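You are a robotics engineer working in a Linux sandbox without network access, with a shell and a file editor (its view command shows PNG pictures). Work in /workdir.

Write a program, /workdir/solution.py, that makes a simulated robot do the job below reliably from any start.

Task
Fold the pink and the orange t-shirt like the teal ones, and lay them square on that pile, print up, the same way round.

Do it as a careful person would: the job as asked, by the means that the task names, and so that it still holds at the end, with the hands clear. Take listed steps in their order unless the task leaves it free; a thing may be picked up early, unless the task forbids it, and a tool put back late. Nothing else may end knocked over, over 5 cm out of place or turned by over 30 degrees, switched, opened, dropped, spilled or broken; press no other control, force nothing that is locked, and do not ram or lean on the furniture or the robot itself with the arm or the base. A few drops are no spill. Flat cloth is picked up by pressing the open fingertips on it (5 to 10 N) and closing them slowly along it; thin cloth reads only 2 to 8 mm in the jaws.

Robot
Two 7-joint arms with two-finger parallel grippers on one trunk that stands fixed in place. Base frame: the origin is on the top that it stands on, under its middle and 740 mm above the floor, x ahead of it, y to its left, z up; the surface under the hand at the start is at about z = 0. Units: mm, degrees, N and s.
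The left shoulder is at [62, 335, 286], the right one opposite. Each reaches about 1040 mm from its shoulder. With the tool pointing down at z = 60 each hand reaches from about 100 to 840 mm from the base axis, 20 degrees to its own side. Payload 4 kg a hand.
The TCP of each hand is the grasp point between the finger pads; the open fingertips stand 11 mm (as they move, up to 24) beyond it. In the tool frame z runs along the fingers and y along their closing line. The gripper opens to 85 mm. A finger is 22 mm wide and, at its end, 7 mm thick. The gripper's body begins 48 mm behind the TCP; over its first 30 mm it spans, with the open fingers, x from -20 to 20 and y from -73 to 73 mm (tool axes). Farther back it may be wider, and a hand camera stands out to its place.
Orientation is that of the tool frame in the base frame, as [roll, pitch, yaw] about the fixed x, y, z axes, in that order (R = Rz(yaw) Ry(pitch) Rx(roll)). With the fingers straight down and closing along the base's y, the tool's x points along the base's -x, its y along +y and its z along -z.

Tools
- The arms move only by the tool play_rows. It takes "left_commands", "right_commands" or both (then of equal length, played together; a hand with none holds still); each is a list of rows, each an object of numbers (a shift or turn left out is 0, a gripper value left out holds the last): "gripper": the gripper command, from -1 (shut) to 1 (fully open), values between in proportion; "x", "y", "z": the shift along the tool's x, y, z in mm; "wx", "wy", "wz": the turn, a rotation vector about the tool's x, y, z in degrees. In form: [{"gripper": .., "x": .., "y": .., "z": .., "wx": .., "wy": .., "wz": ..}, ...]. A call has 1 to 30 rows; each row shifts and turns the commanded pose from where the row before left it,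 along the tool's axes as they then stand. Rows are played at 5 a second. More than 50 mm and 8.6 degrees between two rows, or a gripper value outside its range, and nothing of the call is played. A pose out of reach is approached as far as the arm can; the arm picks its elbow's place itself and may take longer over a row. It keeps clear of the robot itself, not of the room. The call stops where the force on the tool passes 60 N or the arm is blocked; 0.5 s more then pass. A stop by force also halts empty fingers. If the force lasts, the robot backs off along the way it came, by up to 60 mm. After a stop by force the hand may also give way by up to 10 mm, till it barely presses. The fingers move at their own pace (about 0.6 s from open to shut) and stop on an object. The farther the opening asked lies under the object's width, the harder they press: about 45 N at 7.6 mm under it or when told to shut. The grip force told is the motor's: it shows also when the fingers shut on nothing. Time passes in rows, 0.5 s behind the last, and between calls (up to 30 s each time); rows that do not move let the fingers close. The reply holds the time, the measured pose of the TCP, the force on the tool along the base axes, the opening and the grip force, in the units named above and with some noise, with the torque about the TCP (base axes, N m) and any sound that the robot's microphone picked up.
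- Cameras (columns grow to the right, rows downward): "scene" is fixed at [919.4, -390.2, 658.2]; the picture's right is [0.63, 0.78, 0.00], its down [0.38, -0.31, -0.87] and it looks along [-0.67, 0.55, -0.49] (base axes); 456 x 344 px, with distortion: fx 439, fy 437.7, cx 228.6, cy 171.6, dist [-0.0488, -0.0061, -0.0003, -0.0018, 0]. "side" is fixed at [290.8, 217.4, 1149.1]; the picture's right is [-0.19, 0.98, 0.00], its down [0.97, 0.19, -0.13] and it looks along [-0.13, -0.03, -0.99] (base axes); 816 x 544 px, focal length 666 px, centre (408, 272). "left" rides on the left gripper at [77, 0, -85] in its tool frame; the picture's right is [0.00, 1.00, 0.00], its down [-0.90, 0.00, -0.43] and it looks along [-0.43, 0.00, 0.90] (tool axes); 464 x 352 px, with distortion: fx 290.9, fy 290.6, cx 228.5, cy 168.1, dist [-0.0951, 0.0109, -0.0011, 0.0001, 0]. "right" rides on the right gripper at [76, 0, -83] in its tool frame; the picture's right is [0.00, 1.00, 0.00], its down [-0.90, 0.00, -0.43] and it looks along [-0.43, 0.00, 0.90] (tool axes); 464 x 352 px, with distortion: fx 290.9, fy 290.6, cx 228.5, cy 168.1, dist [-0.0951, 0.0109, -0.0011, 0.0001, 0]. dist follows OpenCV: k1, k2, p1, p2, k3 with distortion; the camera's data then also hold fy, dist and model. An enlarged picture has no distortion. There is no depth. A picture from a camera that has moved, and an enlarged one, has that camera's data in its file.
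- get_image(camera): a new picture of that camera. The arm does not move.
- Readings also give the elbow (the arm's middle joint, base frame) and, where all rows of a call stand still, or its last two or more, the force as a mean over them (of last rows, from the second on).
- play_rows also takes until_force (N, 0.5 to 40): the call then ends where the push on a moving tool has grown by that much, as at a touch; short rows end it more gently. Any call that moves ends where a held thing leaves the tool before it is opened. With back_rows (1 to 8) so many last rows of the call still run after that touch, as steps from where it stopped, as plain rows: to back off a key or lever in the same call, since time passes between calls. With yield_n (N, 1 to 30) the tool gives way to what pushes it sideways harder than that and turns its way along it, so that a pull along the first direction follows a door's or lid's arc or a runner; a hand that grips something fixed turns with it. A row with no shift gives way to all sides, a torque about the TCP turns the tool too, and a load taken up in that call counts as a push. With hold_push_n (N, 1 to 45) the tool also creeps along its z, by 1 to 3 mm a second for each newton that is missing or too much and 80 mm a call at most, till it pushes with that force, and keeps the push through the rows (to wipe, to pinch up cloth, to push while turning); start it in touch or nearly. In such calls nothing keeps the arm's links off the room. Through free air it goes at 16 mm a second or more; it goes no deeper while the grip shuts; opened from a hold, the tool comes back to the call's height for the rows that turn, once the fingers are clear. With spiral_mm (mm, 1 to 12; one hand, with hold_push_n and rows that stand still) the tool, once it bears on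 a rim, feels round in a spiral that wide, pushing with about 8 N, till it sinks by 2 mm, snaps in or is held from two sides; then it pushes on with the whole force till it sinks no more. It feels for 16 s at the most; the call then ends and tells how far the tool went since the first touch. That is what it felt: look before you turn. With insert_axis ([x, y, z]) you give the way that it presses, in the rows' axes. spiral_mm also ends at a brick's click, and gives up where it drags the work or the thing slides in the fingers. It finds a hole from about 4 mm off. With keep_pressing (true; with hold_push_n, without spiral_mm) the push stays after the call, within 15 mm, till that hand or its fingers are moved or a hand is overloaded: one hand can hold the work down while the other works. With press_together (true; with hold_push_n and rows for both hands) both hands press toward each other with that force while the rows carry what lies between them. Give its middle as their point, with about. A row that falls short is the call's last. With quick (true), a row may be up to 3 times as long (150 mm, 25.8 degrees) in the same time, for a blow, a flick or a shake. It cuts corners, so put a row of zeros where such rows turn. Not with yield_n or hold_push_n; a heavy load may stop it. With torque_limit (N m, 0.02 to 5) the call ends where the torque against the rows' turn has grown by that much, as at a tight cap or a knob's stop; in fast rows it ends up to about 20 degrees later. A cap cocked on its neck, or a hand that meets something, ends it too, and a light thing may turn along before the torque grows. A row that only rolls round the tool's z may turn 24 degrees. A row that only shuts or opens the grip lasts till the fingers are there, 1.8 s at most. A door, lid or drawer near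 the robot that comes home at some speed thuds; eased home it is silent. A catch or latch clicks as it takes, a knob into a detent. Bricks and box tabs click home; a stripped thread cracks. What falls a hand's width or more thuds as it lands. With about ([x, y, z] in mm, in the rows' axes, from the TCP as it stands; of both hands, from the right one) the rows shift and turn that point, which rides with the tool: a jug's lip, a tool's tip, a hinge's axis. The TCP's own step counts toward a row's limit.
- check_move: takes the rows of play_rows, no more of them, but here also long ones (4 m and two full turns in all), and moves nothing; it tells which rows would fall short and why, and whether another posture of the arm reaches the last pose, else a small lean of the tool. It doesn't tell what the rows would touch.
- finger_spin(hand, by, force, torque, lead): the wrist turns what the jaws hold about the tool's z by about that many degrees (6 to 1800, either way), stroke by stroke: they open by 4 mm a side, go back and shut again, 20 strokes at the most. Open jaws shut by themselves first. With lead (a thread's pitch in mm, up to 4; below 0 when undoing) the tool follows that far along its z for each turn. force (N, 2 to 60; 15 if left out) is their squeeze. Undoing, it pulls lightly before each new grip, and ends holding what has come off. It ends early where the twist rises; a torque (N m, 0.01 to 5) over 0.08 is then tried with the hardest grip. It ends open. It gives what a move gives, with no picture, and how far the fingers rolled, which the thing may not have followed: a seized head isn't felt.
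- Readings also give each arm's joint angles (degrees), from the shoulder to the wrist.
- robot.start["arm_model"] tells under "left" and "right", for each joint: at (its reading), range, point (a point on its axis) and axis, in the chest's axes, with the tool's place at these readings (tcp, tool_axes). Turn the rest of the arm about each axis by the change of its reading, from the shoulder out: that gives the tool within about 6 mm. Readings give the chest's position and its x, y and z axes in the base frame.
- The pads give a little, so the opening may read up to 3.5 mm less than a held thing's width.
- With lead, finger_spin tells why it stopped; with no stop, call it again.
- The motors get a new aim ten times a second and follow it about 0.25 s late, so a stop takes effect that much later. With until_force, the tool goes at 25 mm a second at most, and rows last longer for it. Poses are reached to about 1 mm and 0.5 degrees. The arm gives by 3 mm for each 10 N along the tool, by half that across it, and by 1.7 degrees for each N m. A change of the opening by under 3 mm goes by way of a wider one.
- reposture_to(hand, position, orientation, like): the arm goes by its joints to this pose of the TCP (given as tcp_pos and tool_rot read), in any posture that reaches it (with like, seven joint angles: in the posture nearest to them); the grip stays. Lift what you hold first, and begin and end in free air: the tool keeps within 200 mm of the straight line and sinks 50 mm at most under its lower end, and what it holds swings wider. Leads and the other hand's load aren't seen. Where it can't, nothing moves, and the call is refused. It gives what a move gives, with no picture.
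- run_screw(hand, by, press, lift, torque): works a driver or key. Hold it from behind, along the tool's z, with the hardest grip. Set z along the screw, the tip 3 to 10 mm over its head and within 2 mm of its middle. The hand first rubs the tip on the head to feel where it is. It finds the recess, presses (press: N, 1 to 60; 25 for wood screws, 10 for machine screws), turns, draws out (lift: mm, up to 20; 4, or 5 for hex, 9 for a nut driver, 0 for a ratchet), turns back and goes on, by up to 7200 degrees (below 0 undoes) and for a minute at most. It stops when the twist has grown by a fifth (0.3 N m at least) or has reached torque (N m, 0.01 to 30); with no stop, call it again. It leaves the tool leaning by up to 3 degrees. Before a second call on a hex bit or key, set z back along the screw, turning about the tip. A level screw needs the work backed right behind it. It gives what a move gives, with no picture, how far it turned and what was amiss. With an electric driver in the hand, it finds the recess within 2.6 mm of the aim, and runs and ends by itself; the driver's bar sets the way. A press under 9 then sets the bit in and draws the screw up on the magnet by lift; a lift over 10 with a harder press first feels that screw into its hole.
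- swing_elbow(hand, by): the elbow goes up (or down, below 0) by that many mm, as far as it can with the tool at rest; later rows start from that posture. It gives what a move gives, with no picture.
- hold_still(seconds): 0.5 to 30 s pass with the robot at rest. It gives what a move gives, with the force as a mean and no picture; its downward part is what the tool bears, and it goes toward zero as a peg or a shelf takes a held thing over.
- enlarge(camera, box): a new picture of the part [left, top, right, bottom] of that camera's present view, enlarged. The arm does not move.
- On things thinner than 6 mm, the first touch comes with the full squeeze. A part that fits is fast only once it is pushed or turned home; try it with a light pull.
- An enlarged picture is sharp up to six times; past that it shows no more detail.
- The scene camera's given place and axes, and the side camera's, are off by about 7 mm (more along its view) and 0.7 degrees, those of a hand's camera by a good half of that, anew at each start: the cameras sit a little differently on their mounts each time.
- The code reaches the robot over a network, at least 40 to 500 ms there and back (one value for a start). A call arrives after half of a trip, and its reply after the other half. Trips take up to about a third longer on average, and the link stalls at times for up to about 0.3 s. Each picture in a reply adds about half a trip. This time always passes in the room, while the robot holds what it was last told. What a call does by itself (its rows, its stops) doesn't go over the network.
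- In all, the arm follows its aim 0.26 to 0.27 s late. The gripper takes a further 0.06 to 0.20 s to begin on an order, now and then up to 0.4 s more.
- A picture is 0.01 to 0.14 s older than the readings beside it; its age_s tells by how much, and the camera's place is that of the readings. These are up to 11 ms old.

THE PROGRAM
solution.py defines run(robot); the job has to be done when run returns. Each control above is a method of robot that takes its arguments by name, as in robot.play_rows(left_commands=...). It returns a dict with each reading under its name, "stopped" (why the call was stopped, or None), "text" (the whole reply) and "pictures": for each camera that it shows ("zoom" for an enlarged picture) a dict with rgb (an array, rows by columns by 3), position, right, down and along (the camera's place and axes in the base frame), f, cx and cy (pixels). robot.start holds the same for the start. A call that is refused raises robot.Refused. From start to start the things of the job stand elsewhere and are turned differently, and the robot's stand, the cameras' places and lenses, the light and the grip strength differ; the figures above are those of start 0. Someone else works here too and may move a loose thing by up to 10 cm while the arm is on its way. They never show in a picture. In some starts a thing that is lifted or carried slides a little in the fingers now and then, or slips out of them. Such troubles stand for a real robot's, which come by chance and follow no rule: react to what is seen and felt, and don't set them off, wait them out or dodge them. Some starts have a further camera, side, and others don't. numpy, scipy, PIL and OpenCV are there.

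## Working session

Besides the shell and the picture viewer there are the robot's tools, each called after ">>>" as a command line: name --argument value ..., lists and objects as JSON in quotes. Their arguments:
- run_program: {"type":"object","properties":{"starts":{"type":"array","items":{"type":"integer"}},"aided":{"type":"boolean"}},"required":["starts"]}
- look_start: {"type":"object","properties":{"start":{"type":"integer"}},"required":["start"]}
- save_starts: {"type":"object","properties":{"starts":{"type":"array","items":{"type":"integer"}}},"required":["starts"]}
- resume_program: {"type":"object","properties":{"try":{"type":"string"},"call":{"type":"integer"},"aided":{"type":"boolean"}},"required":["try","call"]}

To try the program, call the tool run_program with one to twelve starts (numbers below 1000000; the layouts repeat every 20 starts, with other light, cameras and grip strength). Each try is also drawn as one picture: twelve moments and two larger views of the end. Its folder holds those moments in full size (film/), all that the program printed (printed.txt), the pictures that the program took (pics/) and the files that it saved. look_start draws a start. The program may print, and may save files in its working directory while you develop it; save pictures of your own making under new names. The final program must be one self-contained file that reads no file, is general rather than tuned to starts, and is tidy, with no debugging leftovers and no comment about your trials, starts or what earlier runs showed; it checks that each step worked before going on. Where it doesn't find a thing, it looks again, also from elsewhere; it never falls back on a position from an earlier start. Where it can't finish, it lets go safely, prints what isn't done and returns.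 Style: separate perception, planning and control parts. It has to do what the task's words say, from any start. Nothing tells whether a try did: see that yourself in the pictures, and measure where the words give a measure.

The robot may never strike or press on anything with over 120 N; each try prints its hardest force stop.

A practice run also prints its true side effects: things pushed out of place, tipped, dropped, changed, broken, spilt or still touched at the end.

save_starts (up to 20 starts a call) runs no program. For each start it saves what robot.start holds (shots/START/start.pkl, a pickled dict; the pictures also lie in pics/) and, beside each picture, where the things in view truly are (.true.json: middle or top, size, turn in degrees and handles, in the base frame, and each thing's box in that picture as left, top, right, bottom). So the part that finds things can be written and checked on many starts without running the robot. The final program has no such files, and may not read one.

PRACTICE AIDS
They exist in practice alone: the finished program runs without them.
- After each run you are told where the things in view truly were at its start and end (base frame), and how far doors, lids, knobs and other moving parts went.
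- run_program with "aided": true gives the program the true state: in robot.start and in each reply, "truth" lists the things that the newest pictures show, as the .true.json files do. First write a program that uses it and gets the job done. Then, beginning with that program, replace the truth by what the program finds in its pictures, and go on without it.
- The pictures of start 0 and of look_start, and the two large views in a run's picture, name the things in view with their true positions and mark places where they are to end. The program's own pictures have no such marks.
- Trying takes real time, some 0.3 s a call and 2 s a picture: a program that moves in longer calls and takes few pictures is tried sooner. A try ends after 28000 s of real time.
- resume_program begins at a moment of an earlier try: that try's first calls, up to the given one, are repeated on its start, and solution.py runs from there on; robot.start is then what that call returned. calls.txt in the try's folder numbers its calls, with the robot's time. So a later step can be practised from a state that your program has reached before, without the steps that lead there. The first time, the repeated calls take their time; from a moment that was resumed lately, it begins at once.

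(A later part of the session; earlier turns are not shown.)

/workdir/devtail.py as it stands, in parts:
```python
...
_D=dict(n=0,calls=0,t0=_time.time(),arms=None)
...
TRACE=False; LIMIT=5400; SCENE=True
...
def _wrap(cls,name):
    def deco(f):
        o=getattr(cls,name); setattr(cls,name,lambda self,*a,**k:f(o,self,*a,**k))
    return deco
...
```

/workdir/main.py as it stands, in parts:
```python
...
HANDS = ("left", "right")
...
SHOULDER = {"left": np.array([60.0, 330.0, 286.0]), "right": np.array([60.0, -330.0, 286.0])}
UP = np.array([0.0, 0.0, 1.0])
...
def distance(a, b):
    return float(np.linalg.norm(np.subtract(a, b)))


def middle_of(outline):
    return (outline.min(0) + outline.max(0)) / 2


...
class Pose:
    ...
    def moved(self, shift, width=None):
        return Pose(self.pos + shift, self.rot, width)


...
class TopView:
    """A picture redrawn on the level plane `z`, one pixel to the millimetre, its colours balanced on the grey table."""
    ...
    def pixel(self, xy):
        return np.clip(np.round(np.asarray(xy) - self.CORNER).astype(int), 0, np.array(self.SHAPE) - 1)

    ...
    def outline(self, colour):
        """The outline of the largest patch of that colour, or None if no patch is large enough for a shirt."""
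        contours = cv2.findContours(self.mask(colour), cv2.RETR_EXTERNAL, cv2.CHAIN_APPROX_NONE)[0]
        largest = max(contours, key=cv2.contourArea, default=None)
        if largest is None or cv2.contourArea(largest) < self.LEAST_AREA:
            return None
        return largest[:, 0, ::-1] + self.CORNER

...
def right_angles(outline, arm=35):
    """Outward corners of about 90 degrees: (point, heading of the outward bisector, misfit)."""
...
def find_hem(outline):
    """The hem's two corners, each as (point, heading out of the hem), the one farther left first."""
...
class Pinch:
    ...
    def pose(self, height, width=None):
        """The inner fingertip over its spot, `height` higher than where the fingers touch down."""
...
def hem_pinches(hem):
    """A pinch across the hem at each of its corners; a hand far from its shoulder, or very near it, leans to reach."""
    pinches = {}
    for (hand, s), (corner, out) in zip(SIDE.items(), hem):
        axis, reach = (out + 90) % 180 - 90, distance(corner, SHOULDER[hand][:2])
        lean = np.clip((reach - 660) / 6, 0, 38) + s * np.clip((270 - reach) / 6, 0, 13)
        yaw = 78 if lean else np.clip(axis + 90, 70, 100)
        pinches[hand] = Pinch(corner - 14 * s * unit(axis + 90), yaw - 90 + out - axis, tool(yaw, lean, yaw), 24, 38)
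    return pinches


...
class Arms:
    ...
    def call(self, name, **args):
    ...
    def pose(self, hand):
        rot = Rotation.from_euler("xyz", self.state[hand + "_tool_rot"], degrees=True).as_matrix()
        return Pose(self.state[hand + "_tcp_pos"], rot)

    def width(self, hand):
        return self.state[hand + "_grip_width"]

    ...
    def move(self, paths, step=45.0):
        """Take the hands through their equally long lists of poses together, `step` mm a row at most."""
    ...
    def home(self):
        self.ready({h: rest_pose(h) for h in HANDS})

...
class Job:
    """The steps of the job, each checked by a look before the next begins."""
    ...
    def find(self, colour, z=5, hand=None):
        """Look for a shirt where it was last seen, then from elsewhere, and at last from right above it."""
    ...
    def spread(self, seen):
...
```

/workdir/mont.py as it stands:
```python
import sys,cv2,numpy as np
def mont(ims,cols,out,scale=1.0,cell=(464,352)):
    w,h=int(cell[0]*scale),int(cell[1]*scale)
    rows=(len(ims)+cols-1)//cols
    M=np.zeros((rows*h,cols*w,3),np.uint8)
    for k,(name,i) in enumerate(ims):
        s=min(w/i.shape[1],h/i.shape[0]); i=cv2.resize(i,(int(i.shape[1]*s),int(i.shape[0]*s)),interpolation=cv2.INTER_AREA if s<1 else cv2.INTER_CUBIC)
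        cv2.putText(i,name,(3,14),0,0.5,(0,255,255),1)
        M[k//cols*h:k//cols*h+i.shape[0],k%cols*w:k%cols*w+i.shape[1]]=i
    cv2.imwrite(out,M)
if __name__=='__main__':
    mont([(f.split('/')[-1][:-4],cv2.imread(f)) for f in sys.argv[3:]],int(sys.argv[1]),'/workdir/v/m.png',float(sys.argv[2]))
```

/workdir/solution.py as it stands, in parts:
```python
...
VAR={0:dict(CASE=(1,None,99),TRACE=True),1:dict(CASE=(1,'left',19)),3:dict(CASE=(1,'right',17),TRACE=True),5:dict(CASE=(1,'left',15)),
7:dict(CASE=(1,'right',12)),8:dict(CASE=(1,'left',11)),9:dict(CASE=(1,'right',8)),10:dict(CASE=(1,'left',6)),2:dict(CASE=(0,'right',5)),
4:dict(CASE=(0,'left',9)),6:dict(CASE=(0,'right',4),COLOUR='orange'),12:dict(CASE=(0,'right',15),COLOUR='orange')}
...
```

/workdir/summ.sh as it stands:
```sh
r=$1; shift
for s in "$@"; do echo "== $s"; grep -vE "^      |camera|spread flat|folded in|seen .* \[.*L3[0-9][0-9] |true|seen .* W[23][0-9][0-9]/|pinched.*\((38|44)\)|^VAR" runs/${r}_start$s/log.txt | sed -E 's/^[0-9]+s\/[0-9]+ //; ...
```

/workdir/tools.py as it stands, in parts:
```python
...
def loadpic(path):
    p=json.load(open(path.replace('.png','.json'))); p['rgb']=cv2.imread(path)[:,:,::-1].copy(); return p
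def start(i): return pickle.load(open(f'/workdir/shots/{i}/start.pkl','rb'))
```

```bash
cd /workdir && python - <<'E'
import numpy as np, main as M, glob
from tools import start, loadpic
for i in range(40):
    s=start(i); out=[]
    for cam in ('side','scene'):
        if cam not in s['pictures']: continue
        p=dict(s['pictures'][cam]); p['position']=np.array(p['position'])
        o=M.TopView(p,5).outline('pink')
        try:
            h=M.find_hem(o); out.append((cam,[(c.round().astype(int).tolist(),round(M.distance(c,M.SHOULDER[k][:2]))) for k,(c,_) in zip(M.HANDS,h)]))
        except Exception: pass
    print(i,out[:1])
for d in sorted(glob.glob('runs/025_start*')):
    f=[f for f in sorted(glob.glob(d+'/pics/*_right.png')) if '000_' not in f][0]
    p=loadpic(f); p['position']=np.array(p['position'])
    h=M.find_hem(M.TopView(p,5).outline('pink')); print(d,[(c.round().astype(int).tolist(),round(M.distance(c,M.SHOULDER[k][:2]))) for k,(c,_) in zip(M.HANDS,h)])
E
```

```text
0 [('side', [([381, -210], 628), ([131, -255], 103)])]
1 [('scene', [([390, -85], 530), ([398, -348], 338)])]
2 [('side', [([351, -28], 461), ([429, -274], 373)])]
3 [('side', [([393, -83], 531), ([437, -339], 377)])]
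4 [('side', [([406, -57], 519), ([442, -316], 382)])]
5 [('side', [([388, -12], 474), ([414, -269], 359)])]
6 [('side', [([413, -71], 534), ([444, -330], 384)])]
7 [('side', [([421, -85], 550), ([464, -340], 404)])]
8 [('scene', [([411, -76], 537), ([447, -332], 387)])]
9 [('scene', [([371, -53], 493), ([417, -259], 364)])]
10 [('side', [([344, -41], 467), ([431, -255], 379)])]
11 [('side', [([346, -27], 457), ([71, -157], 173)])]
12 [('side', [([322, -37], 451), ([427, -273], 371)])]
13 [('side', [([373, -14], 465), ([437, -265], 383)])]
14 [('side', [([407, -78], 536), ([446, -327], 386)])]
15 [('side', [([35, -134], 465), ([301, -300], 243)])]
16 [('side', [([407, -109], 560), ([428, -367], 370)])]
17 [('side', [([361, -89], 516), ([431, -339], 371)])]
18 [('side', [([378, -24], 476), ([462, -266], 407)])]
19 [('side', [([318, 6], 414), ([418, -179], 389)])]
20 [('side', [([389, -25], 484), ([354, -283], 298)])]
21 [('side', [([395, -84], 533), ([426, -322], 366)])]
22 [('side', [([353, -27], 462), ([430, -274], 374)])]
23 [('side', [([384, -77], 520), ([425, -332], 365)])]
24 [('scene', [([396, -78], 529), ([434, -331], 374)])]
25 [('side', [([390, -23], 483), ([416, -280], 359)])]
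26 [('side', [([433, -133], 595), ([332, -344], 272)])]
27 [('side', [([466, -267], 722), ([229, -385], 178)])]
28 [('side', [([440, -334], 765), ([209, -389], 160)])]
29 [('side', [([384, -27], 482), ([435, -281], 378)])]
30 [('side', [([331, -18], 441), ([437, -251], 385)])]
31 [('side', [([325, -5], 427), ([423, -247], 372)])]
32 [('side', [([336, -38], 460), ([442, -275], 386)])]
33 [('side', [([369, -18], 465), ([452, -260], 398)])]
34 [('side', [([401, -94], 544), ([436, -352], 377)])]
35 [('side', [([352, -57], 485), ([300, -311], 241)])]
36 [('side', [([400, -101], 549), ([422, -360], 363)])]
37 [('side', [([374, -93], 527), ([113, -240], 104)])]
38 [('side', [([384, -30], 484), ([466, -275], 410)])]
39 [('side', [([321, 20], 405), ([435, -213], 393)])]
runs/025_start0 [([387, -24], 482), ([351, -276], 296)]
runs/025_start1 [([405, -84], 539), ([413, -344], 353)]
runs/025_start10 [([340, -26], 453), ([440, -264], 386)]
runs/025_start12 [([335, -32], 455), ([441, -270], 386)]
runs/025_start2 [([350, -25], 458), ([424, -268], 369)]
runs/025_start3 [([389, -68], 516), ([435, -327], 375)]
runs/025_start4 [([400, -71], 526), ([436, -328], 376)]
runs/025_start5 [([383, -27], 481), ([408, -284], 351)]
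runs/025_start6 [([405, -76], 533), ([438, -333], 378)]
runs/025_start7 [([419, -78], 543), ([458, -330], 398)]
runs/025_start8 [([397, -79], 530), ([441, -332], 381)]
runs/025_start9 [([383, -24], 479), ([438, -280], 381)]
```

```bash
cd /workdir && python - <<'E'
s=open('main.py').read()
a="+ s * np.clip((270 - reach) / 6, 0, 13)"
b="+ np.sign(SHOULDER[hand][1] - corner[1]) * np.clip((270 - reach) / 6, 0, 13)"
assert a in s; open('main.py','w').write(s.replace(a,b))
E
cat main.py devtail.py slip.py > solution.py && python -c "import ast;ast.parse(open('solution.py').read())"
```

```text
(no output)
```

>>> run_program --starts '[0,1,2,3,4,5,6,7,8,9,10,12]' --aided true

```text
start 0: the program ran to its end; ended at 125 s after 48 calls; force stops 0; side effects: none; picture: runs/026_start0/film.png
truly, at the start (base frame, mm): pink t-shirt middle [233.0, -104.0, 9.0]; orange t-shirt middle [260.0, 602.0, 9.0]
truly, at the end (base frame, mm): pink t-shirt middle [284.0, 0.0, 3.0]; orange t-shirt middle [260.0, 602.0, 9.0]

start 1: the program ran to its end; ended at 67 s after 26 calls; force stops 0; side effects: none; picture: runs/026_start1/film.png
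truly, at the start (base frame, mm): pink t-shirt middle [267.0, -198.0, 9.0]; orange t-shirt middle [259.0, 602.0, 9.0]
truly, at the end (base frame, mm): pink t-shirt middle [318.0, -67.0, 2.0]; orange t-shirt middle [259.0, 602.0, 9.0]

start 2: the program ran to its end; ended at 272 s after 100 calls; force stops 0; side effects: none; picture: runs/026_start2/film.png
truly, at the start (base frame, mm): pink t-shirt middle [249.0, -172.0, 9.0]; orange t-shirt middle [259.0, 602.0, 9.0]
truly, at the end (base frame, mm): pink t-shirt middle [230.0, 17.0, 12.0]; orange t-shirt middle [259.0, 602.0, 9.0]

start 3: the program ran to its end; ended at 129 s after 49 calls; force stops 0; side effects: none; picture: runs/026_start3/film.png
truly, at the start (base frame, mm): pink t-shirt middle [263.0, -210.0, 9.0]; orange t-shirt middle [260.0, 602.0, 9.0]
truly, at the end (base frame, mm): pink t-shirt middle [289.0, -13.0, 3.0]; orange t-shirt middle [260.0, 602.0, 9.0]

start 4: the program ran to its end; ended at 145 s after 53 calls; force stops 0; side effects: none; picture: runs/026_start4/film.png
truly, at the start (base frame, mm): pink t-shirt middle [272.0, -194.0, 9.0]; orange t-shirt middle [260.0, 602.0, 9.0]
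truly, at the end (base frame, mm): pink t-shirt middle [359.0, -128.0, 1.0]; orange t-shirt middle [260.0, 602.0, 9.0]

start 5: the program ran to its end; ended at 111 s after 46 calls; force stops 0; side effects: none; picture: runs/026_start5/film.png
truly, at the start (base frame, mm): pink t-shirt middle [251.0, -142.0, 9.0]; orange t-shirt middle [259.0, 602.0, 9.0]
truly, at the end (base frame, mm): pink t-shirt middle [288.0, 15.0, 3.0]; orange t-shirt middle [259.0, 602.0, 9.0]

start 6: the program ran to its end; ended at 163 s after 70 calls; force stops 0; side effects: none; picture: runs/026_start6/film.png
truly, at the start (base frame, mm): pink t-shirt middle [284.0, -200.0, 9.0]; orange t-shirt middle [260.0, 602.0, 9.0]
truly, at the end (base frame, mm): pink t-shirt middle [197.0, -203.0, 10.0]; orange t-shirt middle [257.0, 5.0, 8.0]

start 7: the program ran to its end; ended at 212 s after 81 calls; force stops 0; side effects: none; picture: runs/026_start7/film.png
truly, at the start (base frame, mm): pink t-shirt middle [295.0, -213.0, 9.0]; orange t-shirt middle [259.0, 602.0, 9.0]
truly, at the end (base frame, mm): pink t-shirt middle [376.0, -90.0, 25.0]; orange t-shirt middle [259.0, 602.0, 9.0]

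start 8: the program ran to its end; ended at 132 s after 49 calls; force stops 0; side effects: none; picture: runs/026_start8/film.png
truly, at the start (base frame, mm): pink t-shirt middle [267.0, -206.0, 9.0]; orange t-shirt middle [260.0, 602.0, 9.0]
truly, at the end (base frame, mm): pink t-shirt middle [295.0, 3.0, 4.0]; orange t-shirt middle [260.0, 602.0, 9.0]

start 9: the program ran to its end; ended at 173 s after 65 calls; force stops 0; side effects: none; picture: runs/026_start9/film.png
truly, at the start (base frame, mm): pink t-shirt middle [258.0, -166.0, 9.0]; orange t-shirt middle [259.0, 602.0, 9.0]
truly, at the end (base frame, mm): pink t-shirt middle [297.0, 4.0, 4.0]; orange t-shirt middle [259.0, 602.0, 9.0]

start 10: the program ran to its end; ended at 163 s after 58 calls; force stops 0; side effects: none; picture: runs/026_start10/film.png
truly, at the start (base frame, mm): pink t-shirt middle [245.0, -183.0, 9.0]; orange t-shirt middle [260.0, 602.0, 9.0]
truly, at the end (base frame, mm): pink t-shirt middle [274.0, -17.0, 3.0]; orange t-shirt middle [260.0, 602.0, 9.0]

start 12: the program ran to its end; ended at 141 s after 54 calls; force stops 0; side effects: none; picture: runs/026_start12/film.png
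truly, at the start (base frame, mm): pink t-shirt middle [247.0, -192.0, 9.0]; orange t-shirt middle [259.0, 552.0, 9.0]
truly, at the end (base frame, mm): pink t-shirt middle [226.0, -190.0, 9.0]; orange t-shirt middle [353.0, 143.0, 13.0]
```

>>> resume_program --try "024_start103" --call 143 --aided false

```text
start 103: the program ran to its end; ended at 357 s after 5 calls; force stops 0; side effects: shirt orange is still touched; picture: runs/027_start103/film.png
truly, at the start (base frame, mm): pink t-shirt middle [263.0, -210.0, 9.0]; orange t-shirt middle [260.0, 602.0, 9.0]
truly, at the end (base frame, mm): pink t-shirt middle [34.0, 541.0, 61.0]; orange t-shirt middle [344.0, 141.0, 12.0]; folded teal t-shirt middle [9.0, 545.0, 31.0], turned 91.0 degrees; folded teal t-shirt middle [10.0, 553.0, 10.0], turned 89.0 degrees
```

```bash
cd /workdir && cp main.py solution.py; cut -c1-700 runs/027_start103/log.txt; ls runs/027_start103 runs/027_start103/pics; python mont.py 4 1 runs/027_start103/s0*.png runs/027_start103/end_*.png runs/027_start103/pics/000_*.png; for s in 0 1 2 3 4 5 6 7 8 9 10 12; do echo "== $s"; grep -v '^      \|^    \|^  File' runs/026_start$s/log.txt | sed -E 's/^[0-9]+s\/[0-9]+ //; s/[lr]\[[-0-9., ]+\] //g' | cut -c1-120 | tr '\n' ';'; echo; done
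```

```text
VAR 103 None 13:30:52
hang l[0.1, 0.6, -0.4] w2.0 x421 r[-1.1, -0.3, 0.7] w0.1 x419
time_s: 356.5
left_tcp_pos: [93.9, 145.0, 33.2]
left_tool_rot: [-155.5, -6.3, 73.5]
left_force: [-0.2, 0.2, 0.9]
left_moment: [0.04, 0.01, 0.02]
left_grip_width: 2.0
left_grasp_force: 3.0
left_joint angles: [38.5, 40.6, -28.2, 135.2, 8.3, 29.6, -146.9]
left_elbow: [274.4, 164.7, 607.5]
right_tcp_pos: [92.8, -144.2, 34.6]
right_tool_rot: [-155.8, 6.1, 106.4]
right_force: [0.1, -1.1, 0.3]
right_moment: [-0.04, 0.01, -0.02]
right_grip_width: 0.1
right_grasp_force: 18.3
right_joint angles: [56.4, 36.0, -4.2, 136.1, -19.4, 31.0, 63.5]
right_elbow: [203.2, -125.7, 626.9]
left joints allow a turn about the tool's z of: [360.0, -110.0]
right joints allow a turn about the tool's z of: [280.0, -230.0]
chest position: [0.1, 0.1, 285.7]
chest axes: [[1.0, 0.0, 0.0], [0.0, 1.0, 0.0], [0.0, 0.0, 1.0]]
runs/027_start103:
calls.txt
end_left.png
end_right.png
film
film.png
log.txt
pics
printed.txt
s01_hang.png
s02_end.png
solution.py

runs/027_start103/pics:
180_scene.json
180_scene.png
182_scene.json
182_scene.png
183_left.json
183_left.png
184_right.json
184_right.png
== 0
VAR 0 {'CASE': (1, None, 99), 'TRACE': True} 12:42:34;seen pink [  87.8 -180.2] 29.2 L339 W274/329;pinched l3.8(38) r2.6(38);held 3.8 2.0;hauled w3.8 x421 w2.0 x418;hauled w3.8 x86 w2.0 x86;seen pink [54.2  3.4] -0.7 L434 W319/321;pinched l4.2(38) r3.6(38);held 3.5 3.6;hauled w3.5 x421 w3.6 x419;hauled w3.5 x86 w3.2 x85;seen pink [58.4  4.5] -1.8 L432 W320/321;The pink shirt is spread flat.;
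== 1
VAR 1 {'CASE': (1, 'left', 19)} 12:42:00;seen pink [ 129.7 -289.6] 39.3 L344 W274/332;pinched l3.6(38) r3.3(38);held 3.6 3.3;hauled w3.6 x421 w3.3 x419;A hand lost the cloth; the other goes on.;hauled w19.4 x83 w2.8 x86;seen pink [98.  -0.6] -16.3 L423 W319/322;The pink shirt is spread flat.;
== 2
VAR 2 {'CASE': (0, 'right', 5)} 12:41:28;seen pink [119.3 -40.9] -49.7 L371 W227/339;pinched l2.3(38) r4.8(38);held 2.3 4.8;A hand lost the cloth; the other goes on.;hauled w1.8 x418 w20.2 x422;hauled w1.8 x89 w19.6 x84;seen pink [111.2 156.1] -11.3 L297 W121/175;  WARN doubt [339.8  11.7] -170.0;The pink shirt: it doesn't lie where it did.;seen pink [111.6 156. ] -11.4 L297 W121/175;pinched l4.9(38) r4.6(38);held 4.9 4.6;hauled w4.9 x418 w4.6 x418;hauled w4.4 x86 w4.4 x84;seen pink [77. 28.] -5.4 L331 W317/326;pinched l5.7(38) r3.6(38);held 4.2 3.6;hauled w4.2 x420 w3.6 x421;hauled w4.2 x85 w3.2 x83;seen pink [81.1 21.6] -5.2 L328 W321/333;pinched l6.2(38) r5.0(38);held 6.2 5.0;hauled w6.2 x421 w5.0 x420;hauled w5.5 x86 w5.0 x84;seen pink [76.9 22.9] -4.8 L336 W315/328;CRASH Traceback (most recent call last):;<run_path>.Trouble: it could not be spread flat;;
== 3
VAR 3 {'CASE': (1, 'right', 17), 'TRACE': True} 12:42:27;seen pink [ 128.1 -296.9] 42.5 L347 W275/339;pinched l1.7(38) r1.8(38);held 1.7 1.8;hauled w1.7 x418 w1.8 x421;A hand lost the cloth; the other goes on.;hauled w1.7 x84 w20.3 x84;seen pink [ 98.9 119.6] -21.1 L429 W320/444;pinched l2.6(38) r3.6(38);held 2.6 3.6;hauled w2.6 x418 w3.6 x419;hauled w2.6 x85 w3.6 x84;seen pink [53.5 12.9] -3.3 L453 W326/327;The pink shirt is spread flat.;
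== 4
VAR 4 {'CASE': (0, 'left', 9)} 12:42:00;seen pink [ 149.1 -302.2] 44.9 L341 W273/333;pinched l3.0(38) r2.7(38);held 3.0 2.7;A hand lost the cloth; the other goes on.;hauled w20.3 x421 w2.7 x418;hauled w20.3 x85 w2.7 x85;seen pink [ 104.6 -140.1] 3.1 L414 W103/140;The pink shirt: its hem corners can't be made out.;seen pink [ 106.1 -139.5] 3.0 L413 W104/140;The pink shirt: its hem corners can't be made out.;seen pink [ 105.6 -139.9] 3.1 L413 W104/140;The pink shirt: its hem corners can't be made out.;seen pink [ 105.1 -140.2] 3.1 L414 W103/140;The pink shirt: its hem corners can't be made out.;seen pink [ 105.1 -140.1] 3.1 L414 W104/140;CRASH Traceback (most recent call last):;<run_path>.Trouble: it could not be spread flat;;
== 5
VAR 5 {'CASE': (1, 'left', 15)} 12:41:27;seen pink [ 123.9 -250. ] 42.8 L342 W273/331;pinched l3.8(38) r3.2(38);held 3.7 3.2;hauled w3.7 x421 w3.2 x421;A hand lost the cloth; the other goes on.;hauled w20.3 x83 w3.2 x82;seen pink [  99.9 -131. ] 17.4 L411 W247/364;pinched l3.2(38) r3.1(38);held 3.2 3.1;hauled w3.2 x423 w3.1 x420;hauled w3.2 x81 w3.1 x83;seen pink [60.2  2. ] 2.1 L445 W323/326;The pink shirt is spread flat.;
== 6
VAR 6 {'CASE': (0, 'right', 4), 'COLOUR': 'orange'} 12:41:54;seen orange [118.6 591.8] 12.9 L332 W349/370;pinched l3.1(38) r4.5(38);held 3.1 2.6;A hand lost the cloth; the other goes on.;hauled w3.1 x417 w20.1 x421;hauled w3.1 x84 w20.1 x83;seen orange [100.1 127.8] 11.9 L305 W128/188;pinched l4.3(38) r1.6(38);held 2.7 1.6;hauled w2.7 x420 w1.6 x424;hauled w2.7 x83 w1.6 x85;seen orange [ 81.5 -18.8] 13.8 L267 W341/351;pinched l4.5(38) r2.1(38);held 4.5 2.1;hauled w3.7 x421 w2.1 x422;hauled w3.7 x82 w2.1 x82;seen orange [ 67.6 -11.5] 2.8 L414 W384/428;The orange shirt is spread flat.;
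== 7
VAR 7 {'CASE': (1, 'right', 12)} 12:42:35;seen pink [ 172.2 -303.8] 44.6 L334 W263/324;pinched l3.2(38) r2.2(38);held 3.2 2.2;hauled w3.2 x420 w2.2 x421;A hand lost the cloth; the other goes on.;hauled w3.2 x84 w20.5 x84;seen pink [104.8 123.5] -14.4 L395 W264/366;pinched l2.4(38) r2.8(38);held 2.4 2.3;hauled w2.4 x422 w2.3 x421;hauled w2.4 x84 w3.0 x83;seen pink [140.9 -32.7] 11.9 L363 W270/374;pinched l3.4(38) r2.6(38);held 3.4 2.6;  MISS left 101 [420. 148. 454.] [-2.9, 53.5, -114.3, 75.8, 55.6, 117.2, 175.3];  MISS right 86 [ 420. -148.  454.] [4.2, 6.8, -19.6, 84.1, 2.1, 89.7, 71.0];The pink shirt: the left hand can't reach its place.;seen pink [321.3 -58.7] 0.8 L144 W334/347;The pink shirt: its hem corners can't be made out.;seen pink [ 321.2 -130.9] 59.8 L270 W324/335;The pink shirt: its hem corners can't be made out.;seen pink [317.5 -82.7] 27.3 L183 W330/339;CRASH Traceback (most recent call last):;<run_path>.Trouble: it could not be spread flat;;
== 8
VAR 8 {'CASE': (1, 'left', 11)} 12:42:02;seen pink [ 146.2 -310.2] 44.5 L340 W268/331;pinched l2.1(38) r3.1(38);held 2.1 3.1;hauled w2.1 x418 w3.1 x423;A hand lost the cloth; the other goes on.;hauled w19.9 x85 w3.1 x85;seen pink [  97.5 -128.1] 15.5 L399 W189/257;pinched l2.3(38) r3.2(38);held 2.3 3.2;hauled w2.3 x417 w3.2 x422;hauled w2.3 x85 w3.2 x85;seen pink [72.3 -2.5] 1.0 L437 W315/316;The pink shirt is spread flat.;
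== 9
VAR 9 {'CASE': (1, 'right', 8)} 12:42:35;seen pink [ 127.  -234.9] 44.3 L330 W328/354;pinched l1.3(38) r1.8(38);pinched l2.1(47);held 2.1 1.8;hauled w2.1 x419 w1.8 x420;A hand lost the cloth; the other goes on.;hauled w2.1 x82 w19.7 x83;seen pink [ 97.9 138.3] -3.4 L413 W120/154;  WARN doubt [338.5  35.6] -170.0;The pink shirt: it doesn't lie where it did.;seen pink [ 97.9 138.8] -3.4 L413 W120/155;pinched l2.1(38) r2.9(38);held 2.1 2.9;hauled w2.1 x420 w2.9 x419;hauled w2.1 x89 w2.9 x86;seen pink [68.6 19. ] -2.5 L446 W322/324;The pink shirt is spread flat.;
== 10
VAR 10 {'CASE': (1, 'left', 6)} 12:41:28;seen pink [106.4 -61.3] -34.1 L390 W214/316;pinched l2.0(38) r2.4(38);held 2.0 2.4;hauled w2.0 x421 w2.4 x419;A hand lost the cloth; the other goes on.;hauled w20.0 x84 w2.4 x85;seen pink [ 106.5 -133.6] 1.0 L433 W104/129;  WARN doubt [  74.  -159.6] -20.0;The pink shirt: it doesn't lie where it did.;seen pink [ 106.9 -133.6] 1.1 L433 W104/129;pinched l1.7(38) r3.2(38);held 1.7 3.2;hauled w1.3 x419 w3.2 x422;hauled w1.3 x84 w3.2 x85;seen pink [88.2 16.4] -6.0 L411 W387/422;The pink shirt is spread flat.;
== 12
VAR 12 {'CASE': (0, 'right', 15), 'COLOUR': 'orange'} 12:41:24;seen orange [119.7 538.7] 12.7 L332 W349/372;pinched l1.6(38) r1.9(38);held 1.6 1.9;A hand lost the cloth; the other goes on.;hauled w1.6 x420 w20.0 x421;hauled w1.6 x88 w20.0 x85;seen orange [115.2 134.3] -10.6 L382 W157/208;The orange shirt: its hem corners can't be made out.;seen orange [115.7 134. ] -10.6 L382 W158/208;The orange shirt: its hem corners can't be made out.;seen orange [115.2 134.2] -10.6 L382 W157/209;The orange shirt: its hem corners can't be made out.;seen orange [115.2 134.2] -10.6 L382 W157/208;The orange shirt: its hem corners can't be made out.;seen orange [115.2 134.1] -10.5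 L383 W157/209;CRASH Traceback (most recent call last):;<run_path>.Trouble: it could not be spread flat;;[ WARN:0@0.020] global loadsave.cpp:275 findDecoder imread_('runs/027_start103/pics/000_*.png'): can't open/read file: check file path/integrity
Traceback (most recent call last):
  File "/workdir/mont.py", line 12, in <module>
    mont([(f.split('/')[-1][:-4],cv2.imread(f)) for f in sys.argv[3:]],int(sys.argv[1]),'/workdir/v/m.png',float(sys.argv[2]))
    ~~~~^^^^^^^^^^^^^^^^^^^^^^^^^^^^^^^^^^^^^^^^^^^^^^^^^^^^^^^^^^^^^^^^^^^^^^^^^^^^^^^^^^^^^^^^^^^^^^^^^^^^^^^^^^^^^^^^^^^^^^
  File "/workdir/mont.py", line 7, in mont
    s=min(w/i.shape[1],h/i.shape[0]); i=cv2.resize(i,(int(i.shape[1]*s),int(i.shape[0]*s)),interpolation=cv2.INTER_AREA if s<1 else cv2.INTER_CUBIC)
            ^^^^^^^
AttributeError: 'NoneType' object has no attribute 'shape'
```

View /workdir/v/m.png

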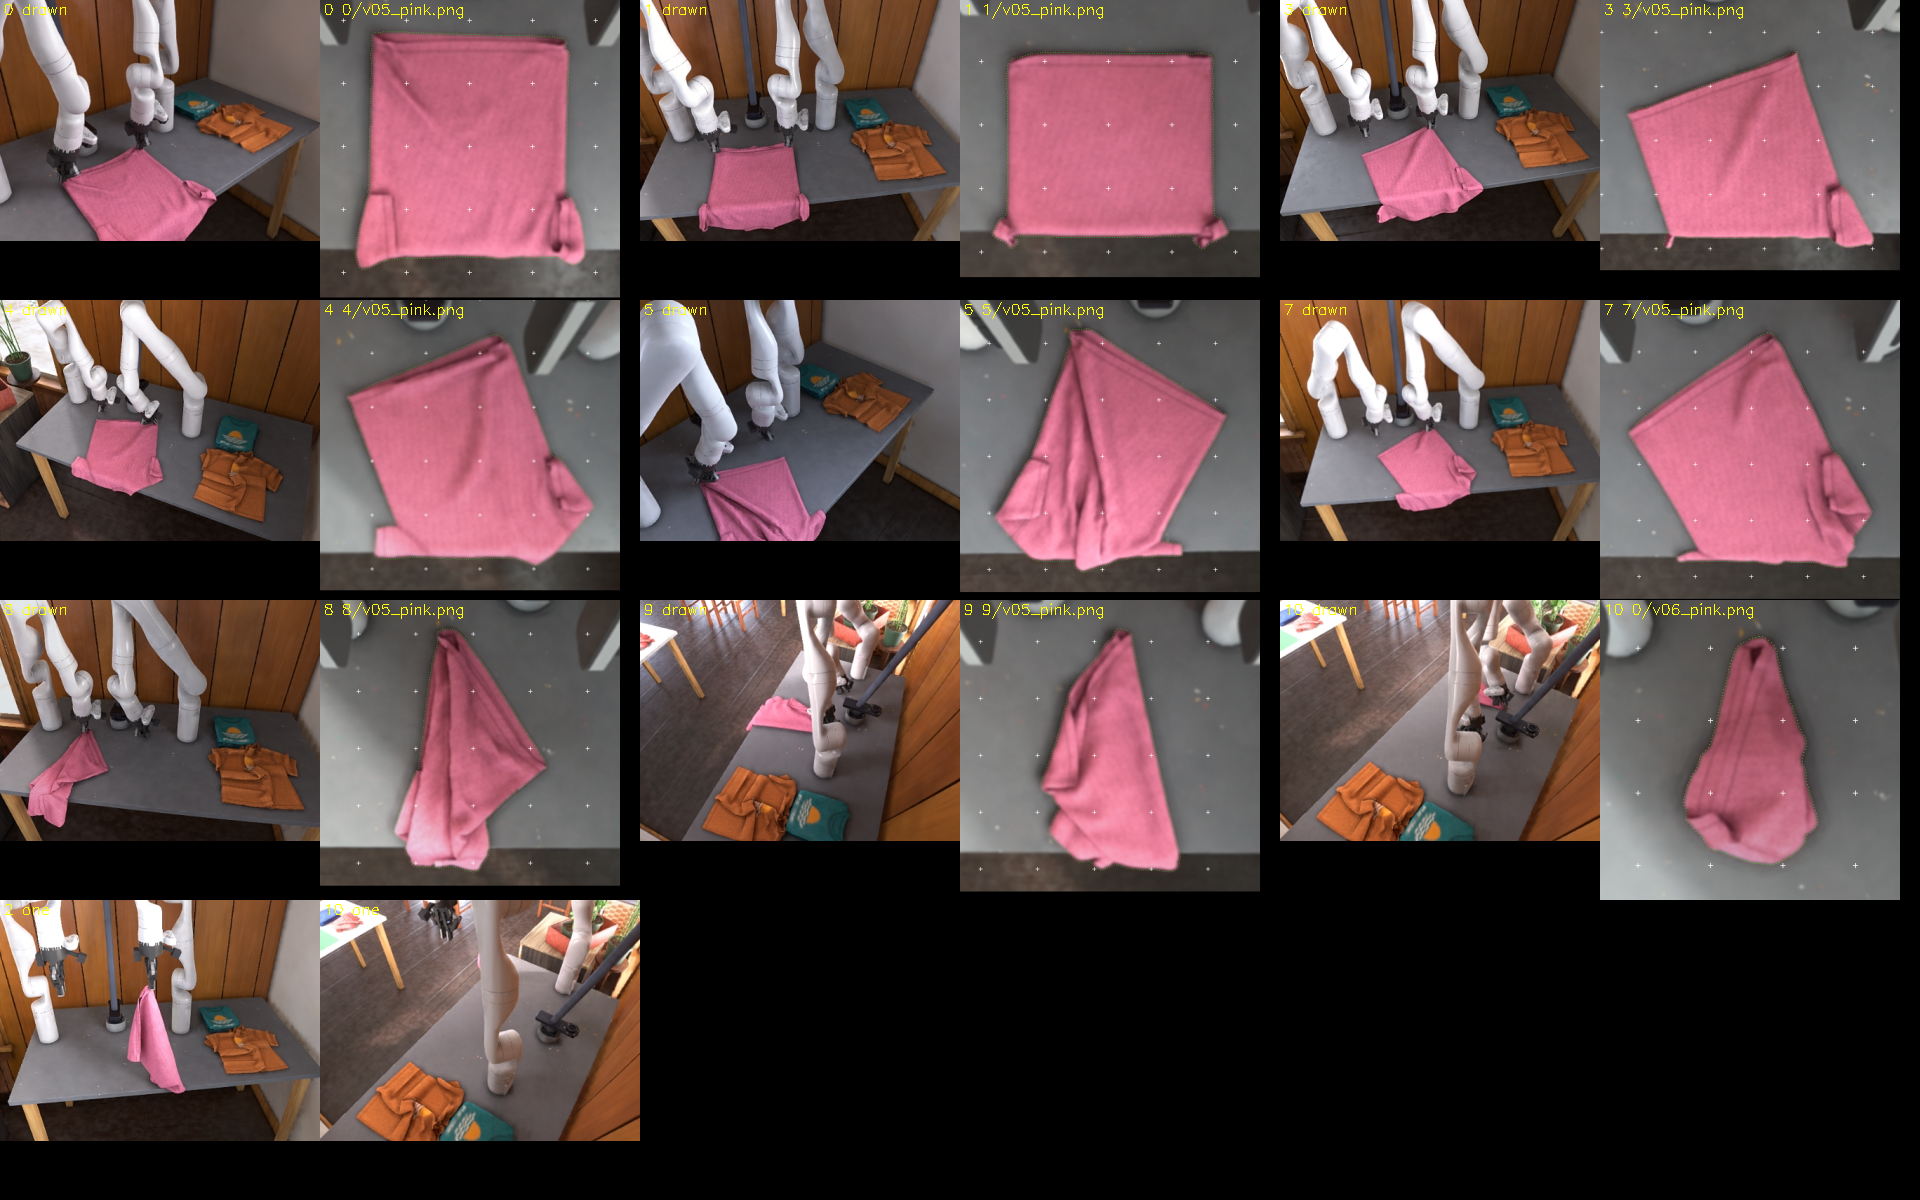

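```bash
cd /workdir && grep -rh "grasp_force" runs/0*/printed.txt runs/0*/log.txt | head; cat > rs.py <<'E'
LIMIT=400; TRACE=False; SCENE=True; VAR={}
def _G(a): return f"{a.state['time_s']} "+' '.join(f"{h[0]} w{a.width(h)} g{a.state[h+'_grasp_force']}" for h in HANDS)
@_wrap(Arms,'call')
def _(o,self,name,**k):
    try: return o(self,name,**k)
    finally:
        if self.width('left')<20: print(name,_G(self))
def ENTRY(robot):
    job=Job(robot); arms=job.arms; _D['arms']=arms
    print(_G(arms))
    if arms.width('left')>20:
        job.model=type('P',(),dict(length=219,width=179,widest=186)); job.places=dict(pink=np.array([270,-180.]))
        arms.home(); seen=job.find('pink'); job.ledge=469.
        job.spread(seen); return
    arms.call('hold_still',seconds=1)
    arms.move({h:[arms.pose(h).moved(20*UP)] for h in HANDS})
    arms.move({h:[arms.pose(h).moved(20*UP,0)] for h in HANDS})
    arms.call('hold_still',seconds=1)
E
cat main.py devtail.py rs.py > solution.py; python - <<'E'
import glob,cv2
from mont import mont
ims=[(f[-12:],cv2.imread(f)) for f in sorted(glob.glob('runs/027_start103/s0*.png'))]
for s in (1,2,4,6,7,9,10,12):
    fs=[f for f in sorted(glob.glob(f'runs/026_start{s}/v*.png')) if 'doubt' not in f][1:]
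    keep={1:[0],2:[0,2,4],4:[0],6:[0,1,2],7:[0,1,2],9:[0,2],10:[0,2],12:[0]}[s]
    for k in keep: ims.append((f'{s} {k}',cv2.imread(fs[k])))
mont(ims,6,'v/m2.png',1,(310,300))
E
```

```text
left_grasp_force: 0.0
right_grasp_force: 0.1
dict_keys(['stopped', 'text', 'time_s', 'left_tcp_pos', 'left_tool_rot', 'left_force', 'left_moment', 'left_grip_width', 'left_grasp_force', 'left_joint angles', 'left_elbow', 'right_tcp_pos', 'right_tool_rot', 'right_force', 'right_moment', 'right_grip_width', 'right_grasp_force', 'right_joint angles', 'right_elbow', "left joints allow a turn about the tool's z of", 'chest position', 'chest axes', 'pictures']) dict_keys([])
left_grasp_force: 0.0
right_grasp_force: 0.0
left_grasp_force: 3.0
right_grasp_force: 18.3
```

>>> resume_program --try "024_start103" --call 143 --aided false

```text
start 103: the program ran to its end; ended at 356 s after 4 calls; force stops 0; side effects: shirt orange is still touched; picture: runs/028_start103/film.png
truly, at the start (base frame, mm): pink t-shirt middle [263.0, -210.0, 9.0]; orange t-shirt middle [260.0, 602.0, 9.0]
truly, at the end (base frame, mm): pink t-shirt middle [34.0, 541.0, 61.0]; orange t-shirt middle [415.0, 145.0, 179.0]
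```

>>> run_program --starts '[1,5,8]' --aided true

```text
start 1: the program ran to its end; ended at 60 s after 20 calls; force stops 0; side effects: none; picture: runs/029_start1/film.png
truly, at the start (base frame, mm): pink t-shirt middle [267.0, -198.0, 9.0]; orange t-shirt middle [259.0, 602.0, 9.0]
truly, at the end (base frame, mm): pink t-shirt middle [285.0, -2.0, 3.0]; orange t-shirt middle [259.0, 602.0, 9.0]

start 5: the program ran to its end; ended at 62 s after 20 calls; force stops 0; side effects: none; picture: runs/029_start5/film.png
truly, at the start (base frame, mm): pink t-shirt middle [251.0, -142.0, 9.0]; orange t-shirt middle [259.0, 602.0, 9.0]
truly, at the end (base frame, mm): pink t-shirt middle [292.0, 8.0, 4.0]; orange t-shirt middle [259.0, 602.0, 9.0]

start 8: the program ran to its end; ended at 68 s after 20 calls; force stops 0; side effects: none; picture: runs/029_start8/film.png
truly, at the start (base frame, mm): pink t-shirt middle [267.0, -206.0, 9.0]; orange t-shirt middle [260.0, 602.0, 9.0]
truly, at the end (base frame, mm): pink t-shirt middle [298.0, 18.0, 3.0]; orange t-shirt middle [260.0, 602.0, 9.0]
```

```bash
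cd /workdir && cp main.py solution.py; tail -n 20 runs/028_*/log.txt runs/029_*/log.txt | cut -c1-150
```

```text
==> runs/028_start103/log.txt <==
VAR 103 None 13:35:17
350.6 l w2.0 g3.4 r w0.1 g18.0
hold_still 352.2 l w2.0 g3.8 r w0.1 g18.8
play_rows 353.7 l w2.0 g3.2 r w0.1 g18.8
play_rows 354.5 l w2.0 g3.1 r w0.1 g18.7
hold_still 356.1 l w2.0 g3.3 r w0.1 g18.7

==> runs/029_start1/log.txt <==
VAR 1 None 13:37:17
0.0 l w84.9 g0.1 r w85.1 g0.2
20s/20 seen pink [ 129.7 -289.6] 39.3 L344 W274/332
play_rows 43.7 l w3.6 g6.0 r w4.0 g6.1
44s/93 pinched l3.6(38) r4.0(38)
play_rows 44.9 l w3.6 g5.9 r w3.7 g6.3
45s/110 held 3.6 3.7
play_rows 48.3 l w3.6 g6.0 r w3.7 g6.6
play_rows 53.6 l w3.6 g6.0 r w3.7 g6.0

==> runs/029_start5/log.txt <==
VAR 5 None 13:37:17
0.0 l w85.5 g0.0 r w84.8 g0.0
21s/19 seen pink [ 123.9 -250. ] 42.8 L342 W273/331
play_rows 43.7 l w3.4 g4.5 r w3.2 g7.7
44s/91 pinched l3.4(38) r3.2(38)
play_rows 45.0 l w3.3 g4.4 r w2.3 g7.2
45s/109 held 3.3 2.3
play_rows 48.9 l w3.3 g4.3 r w2.3 g7.2
play_rows 54.7 l w3.3 g3.9 r w2.3 g7.2

==> runs/029_start8/log.txt <==
VAR 8 None 13:37:19
0.0 l w85.5 g0.1 r w85.1 g0.0
22s/22 seen pink [ 146.3 -310.1] 44.6 L341 W268/331
play_rows 48.3 l w2.2 g11.0 r w2.1 g4.8
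48s/103 pinched l2.2(38) r2.1(38)
play_rows 49.7 l w2.2 g11.0 r w2.1 g5.4
50s/126 held 2.2 2.1
play_rows 53.8 l w2.2 g10.1 r w2.1 g5.3
play_rows 59.8 l w1.9 g9.4 r w2.1 g4.7
```

View /workdir/v/m2.png

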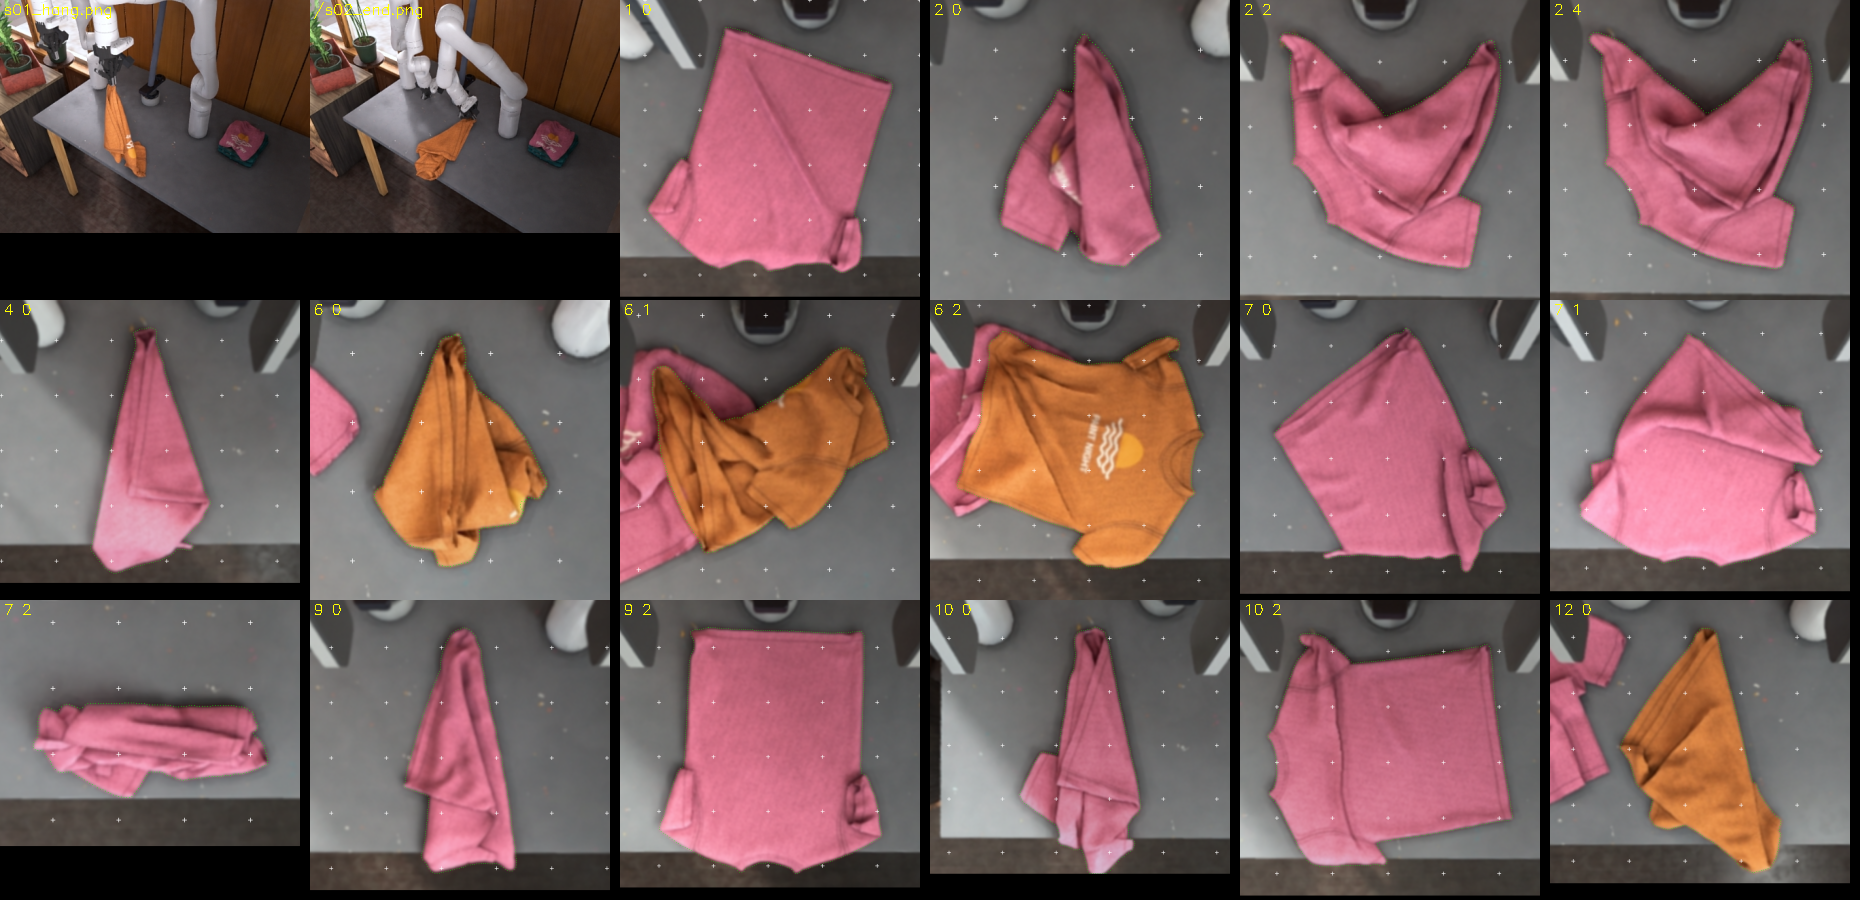

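```bash
cd /workdir && cat > t_kite.py <<'E'
import glob, numpy as np, cv2, main as M
from tools import loadpic
from mont import mont
ims=[]
for r,s,c in [('026',2,'pink'),('026',4,'pink'),('026',6,'orange'),('026',8,'pink'),('026',9,'pink'),('026',10,'pink'),('026',12,'orange'),('025',8,'pink'),('025',9,'pink'),('025',10,'pink')]:
    for f in sorted(glob.glob(f'runs/{r}_start{s}/pics/*.png')):
        p=loadpic(f); p['position']=np.array(p['position'])
        if '000_' in f or abs(p['position'][2]-560)>15 or 'scene' in f: continue
        v=M.TopView(p,5); o=v.outline(c)
        if o is None or np.ptp(o[:,1])>330 or o[:,0].min()>80: continue
        print(r,s,[(q.astype(int).tolist(),round(a),round(m)) for q,a,m in M.right_angles(o)])
        im=np.clip(v.rgb[:,:,::-1],0,255).astype(np.uint8).copy()
        for q,a,m in M.right_angles(o): cv2.circle(im,tuple(map(int,v.pixel(q)[::-1])),4,(0,255,0),-1)
        try:
            for q,a in M.find_hem(o): cv2.circle(im,tuple(map(int,v.pixel(q)[::-1])),10,(255,0,0),2)
        except M.Trouble: pass
        m=v.pixel(M.middle_of(o)); ims.append((f'{r} {s}',im[230:730,m[1]-180:m[1]+180].copy())); break
mont(ims,5,'v/m.png',1,(300,400))
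E
python t_kite.py
```

```text
026 2 [([74, 134], -172, 27), ([386, 89], 13, 15), ([368, 246], 73, 16), ([344, 10], -67, 22)]
026 4 [([479, -52], 60, 13), ([78, -143], -169, 6)]
026 6 [([68, 149], 161, 17), ([278, 277], 82, 16), ([400, 139], -8, 24), ([301, 31], -92, 25)]
026 9 [([500, 235], 38, 5), ([504, 70], -47, 2), ([68, 147], 171, 3), ([355, 37], -58, 13)]
026 10 [([539, -121], -19, 17), ([87, -159], -133, 17), ([86, -112], 144, 19), ([396, -269], -77, 21), ([497, -55], 77, 23), ([485, -196], -44, 25)]
025 9 [([79, 156], 162, 9), ([502, 243], 40, 8), ([435, 20], -79, 23), ([353, 5], -79, 26)]
```

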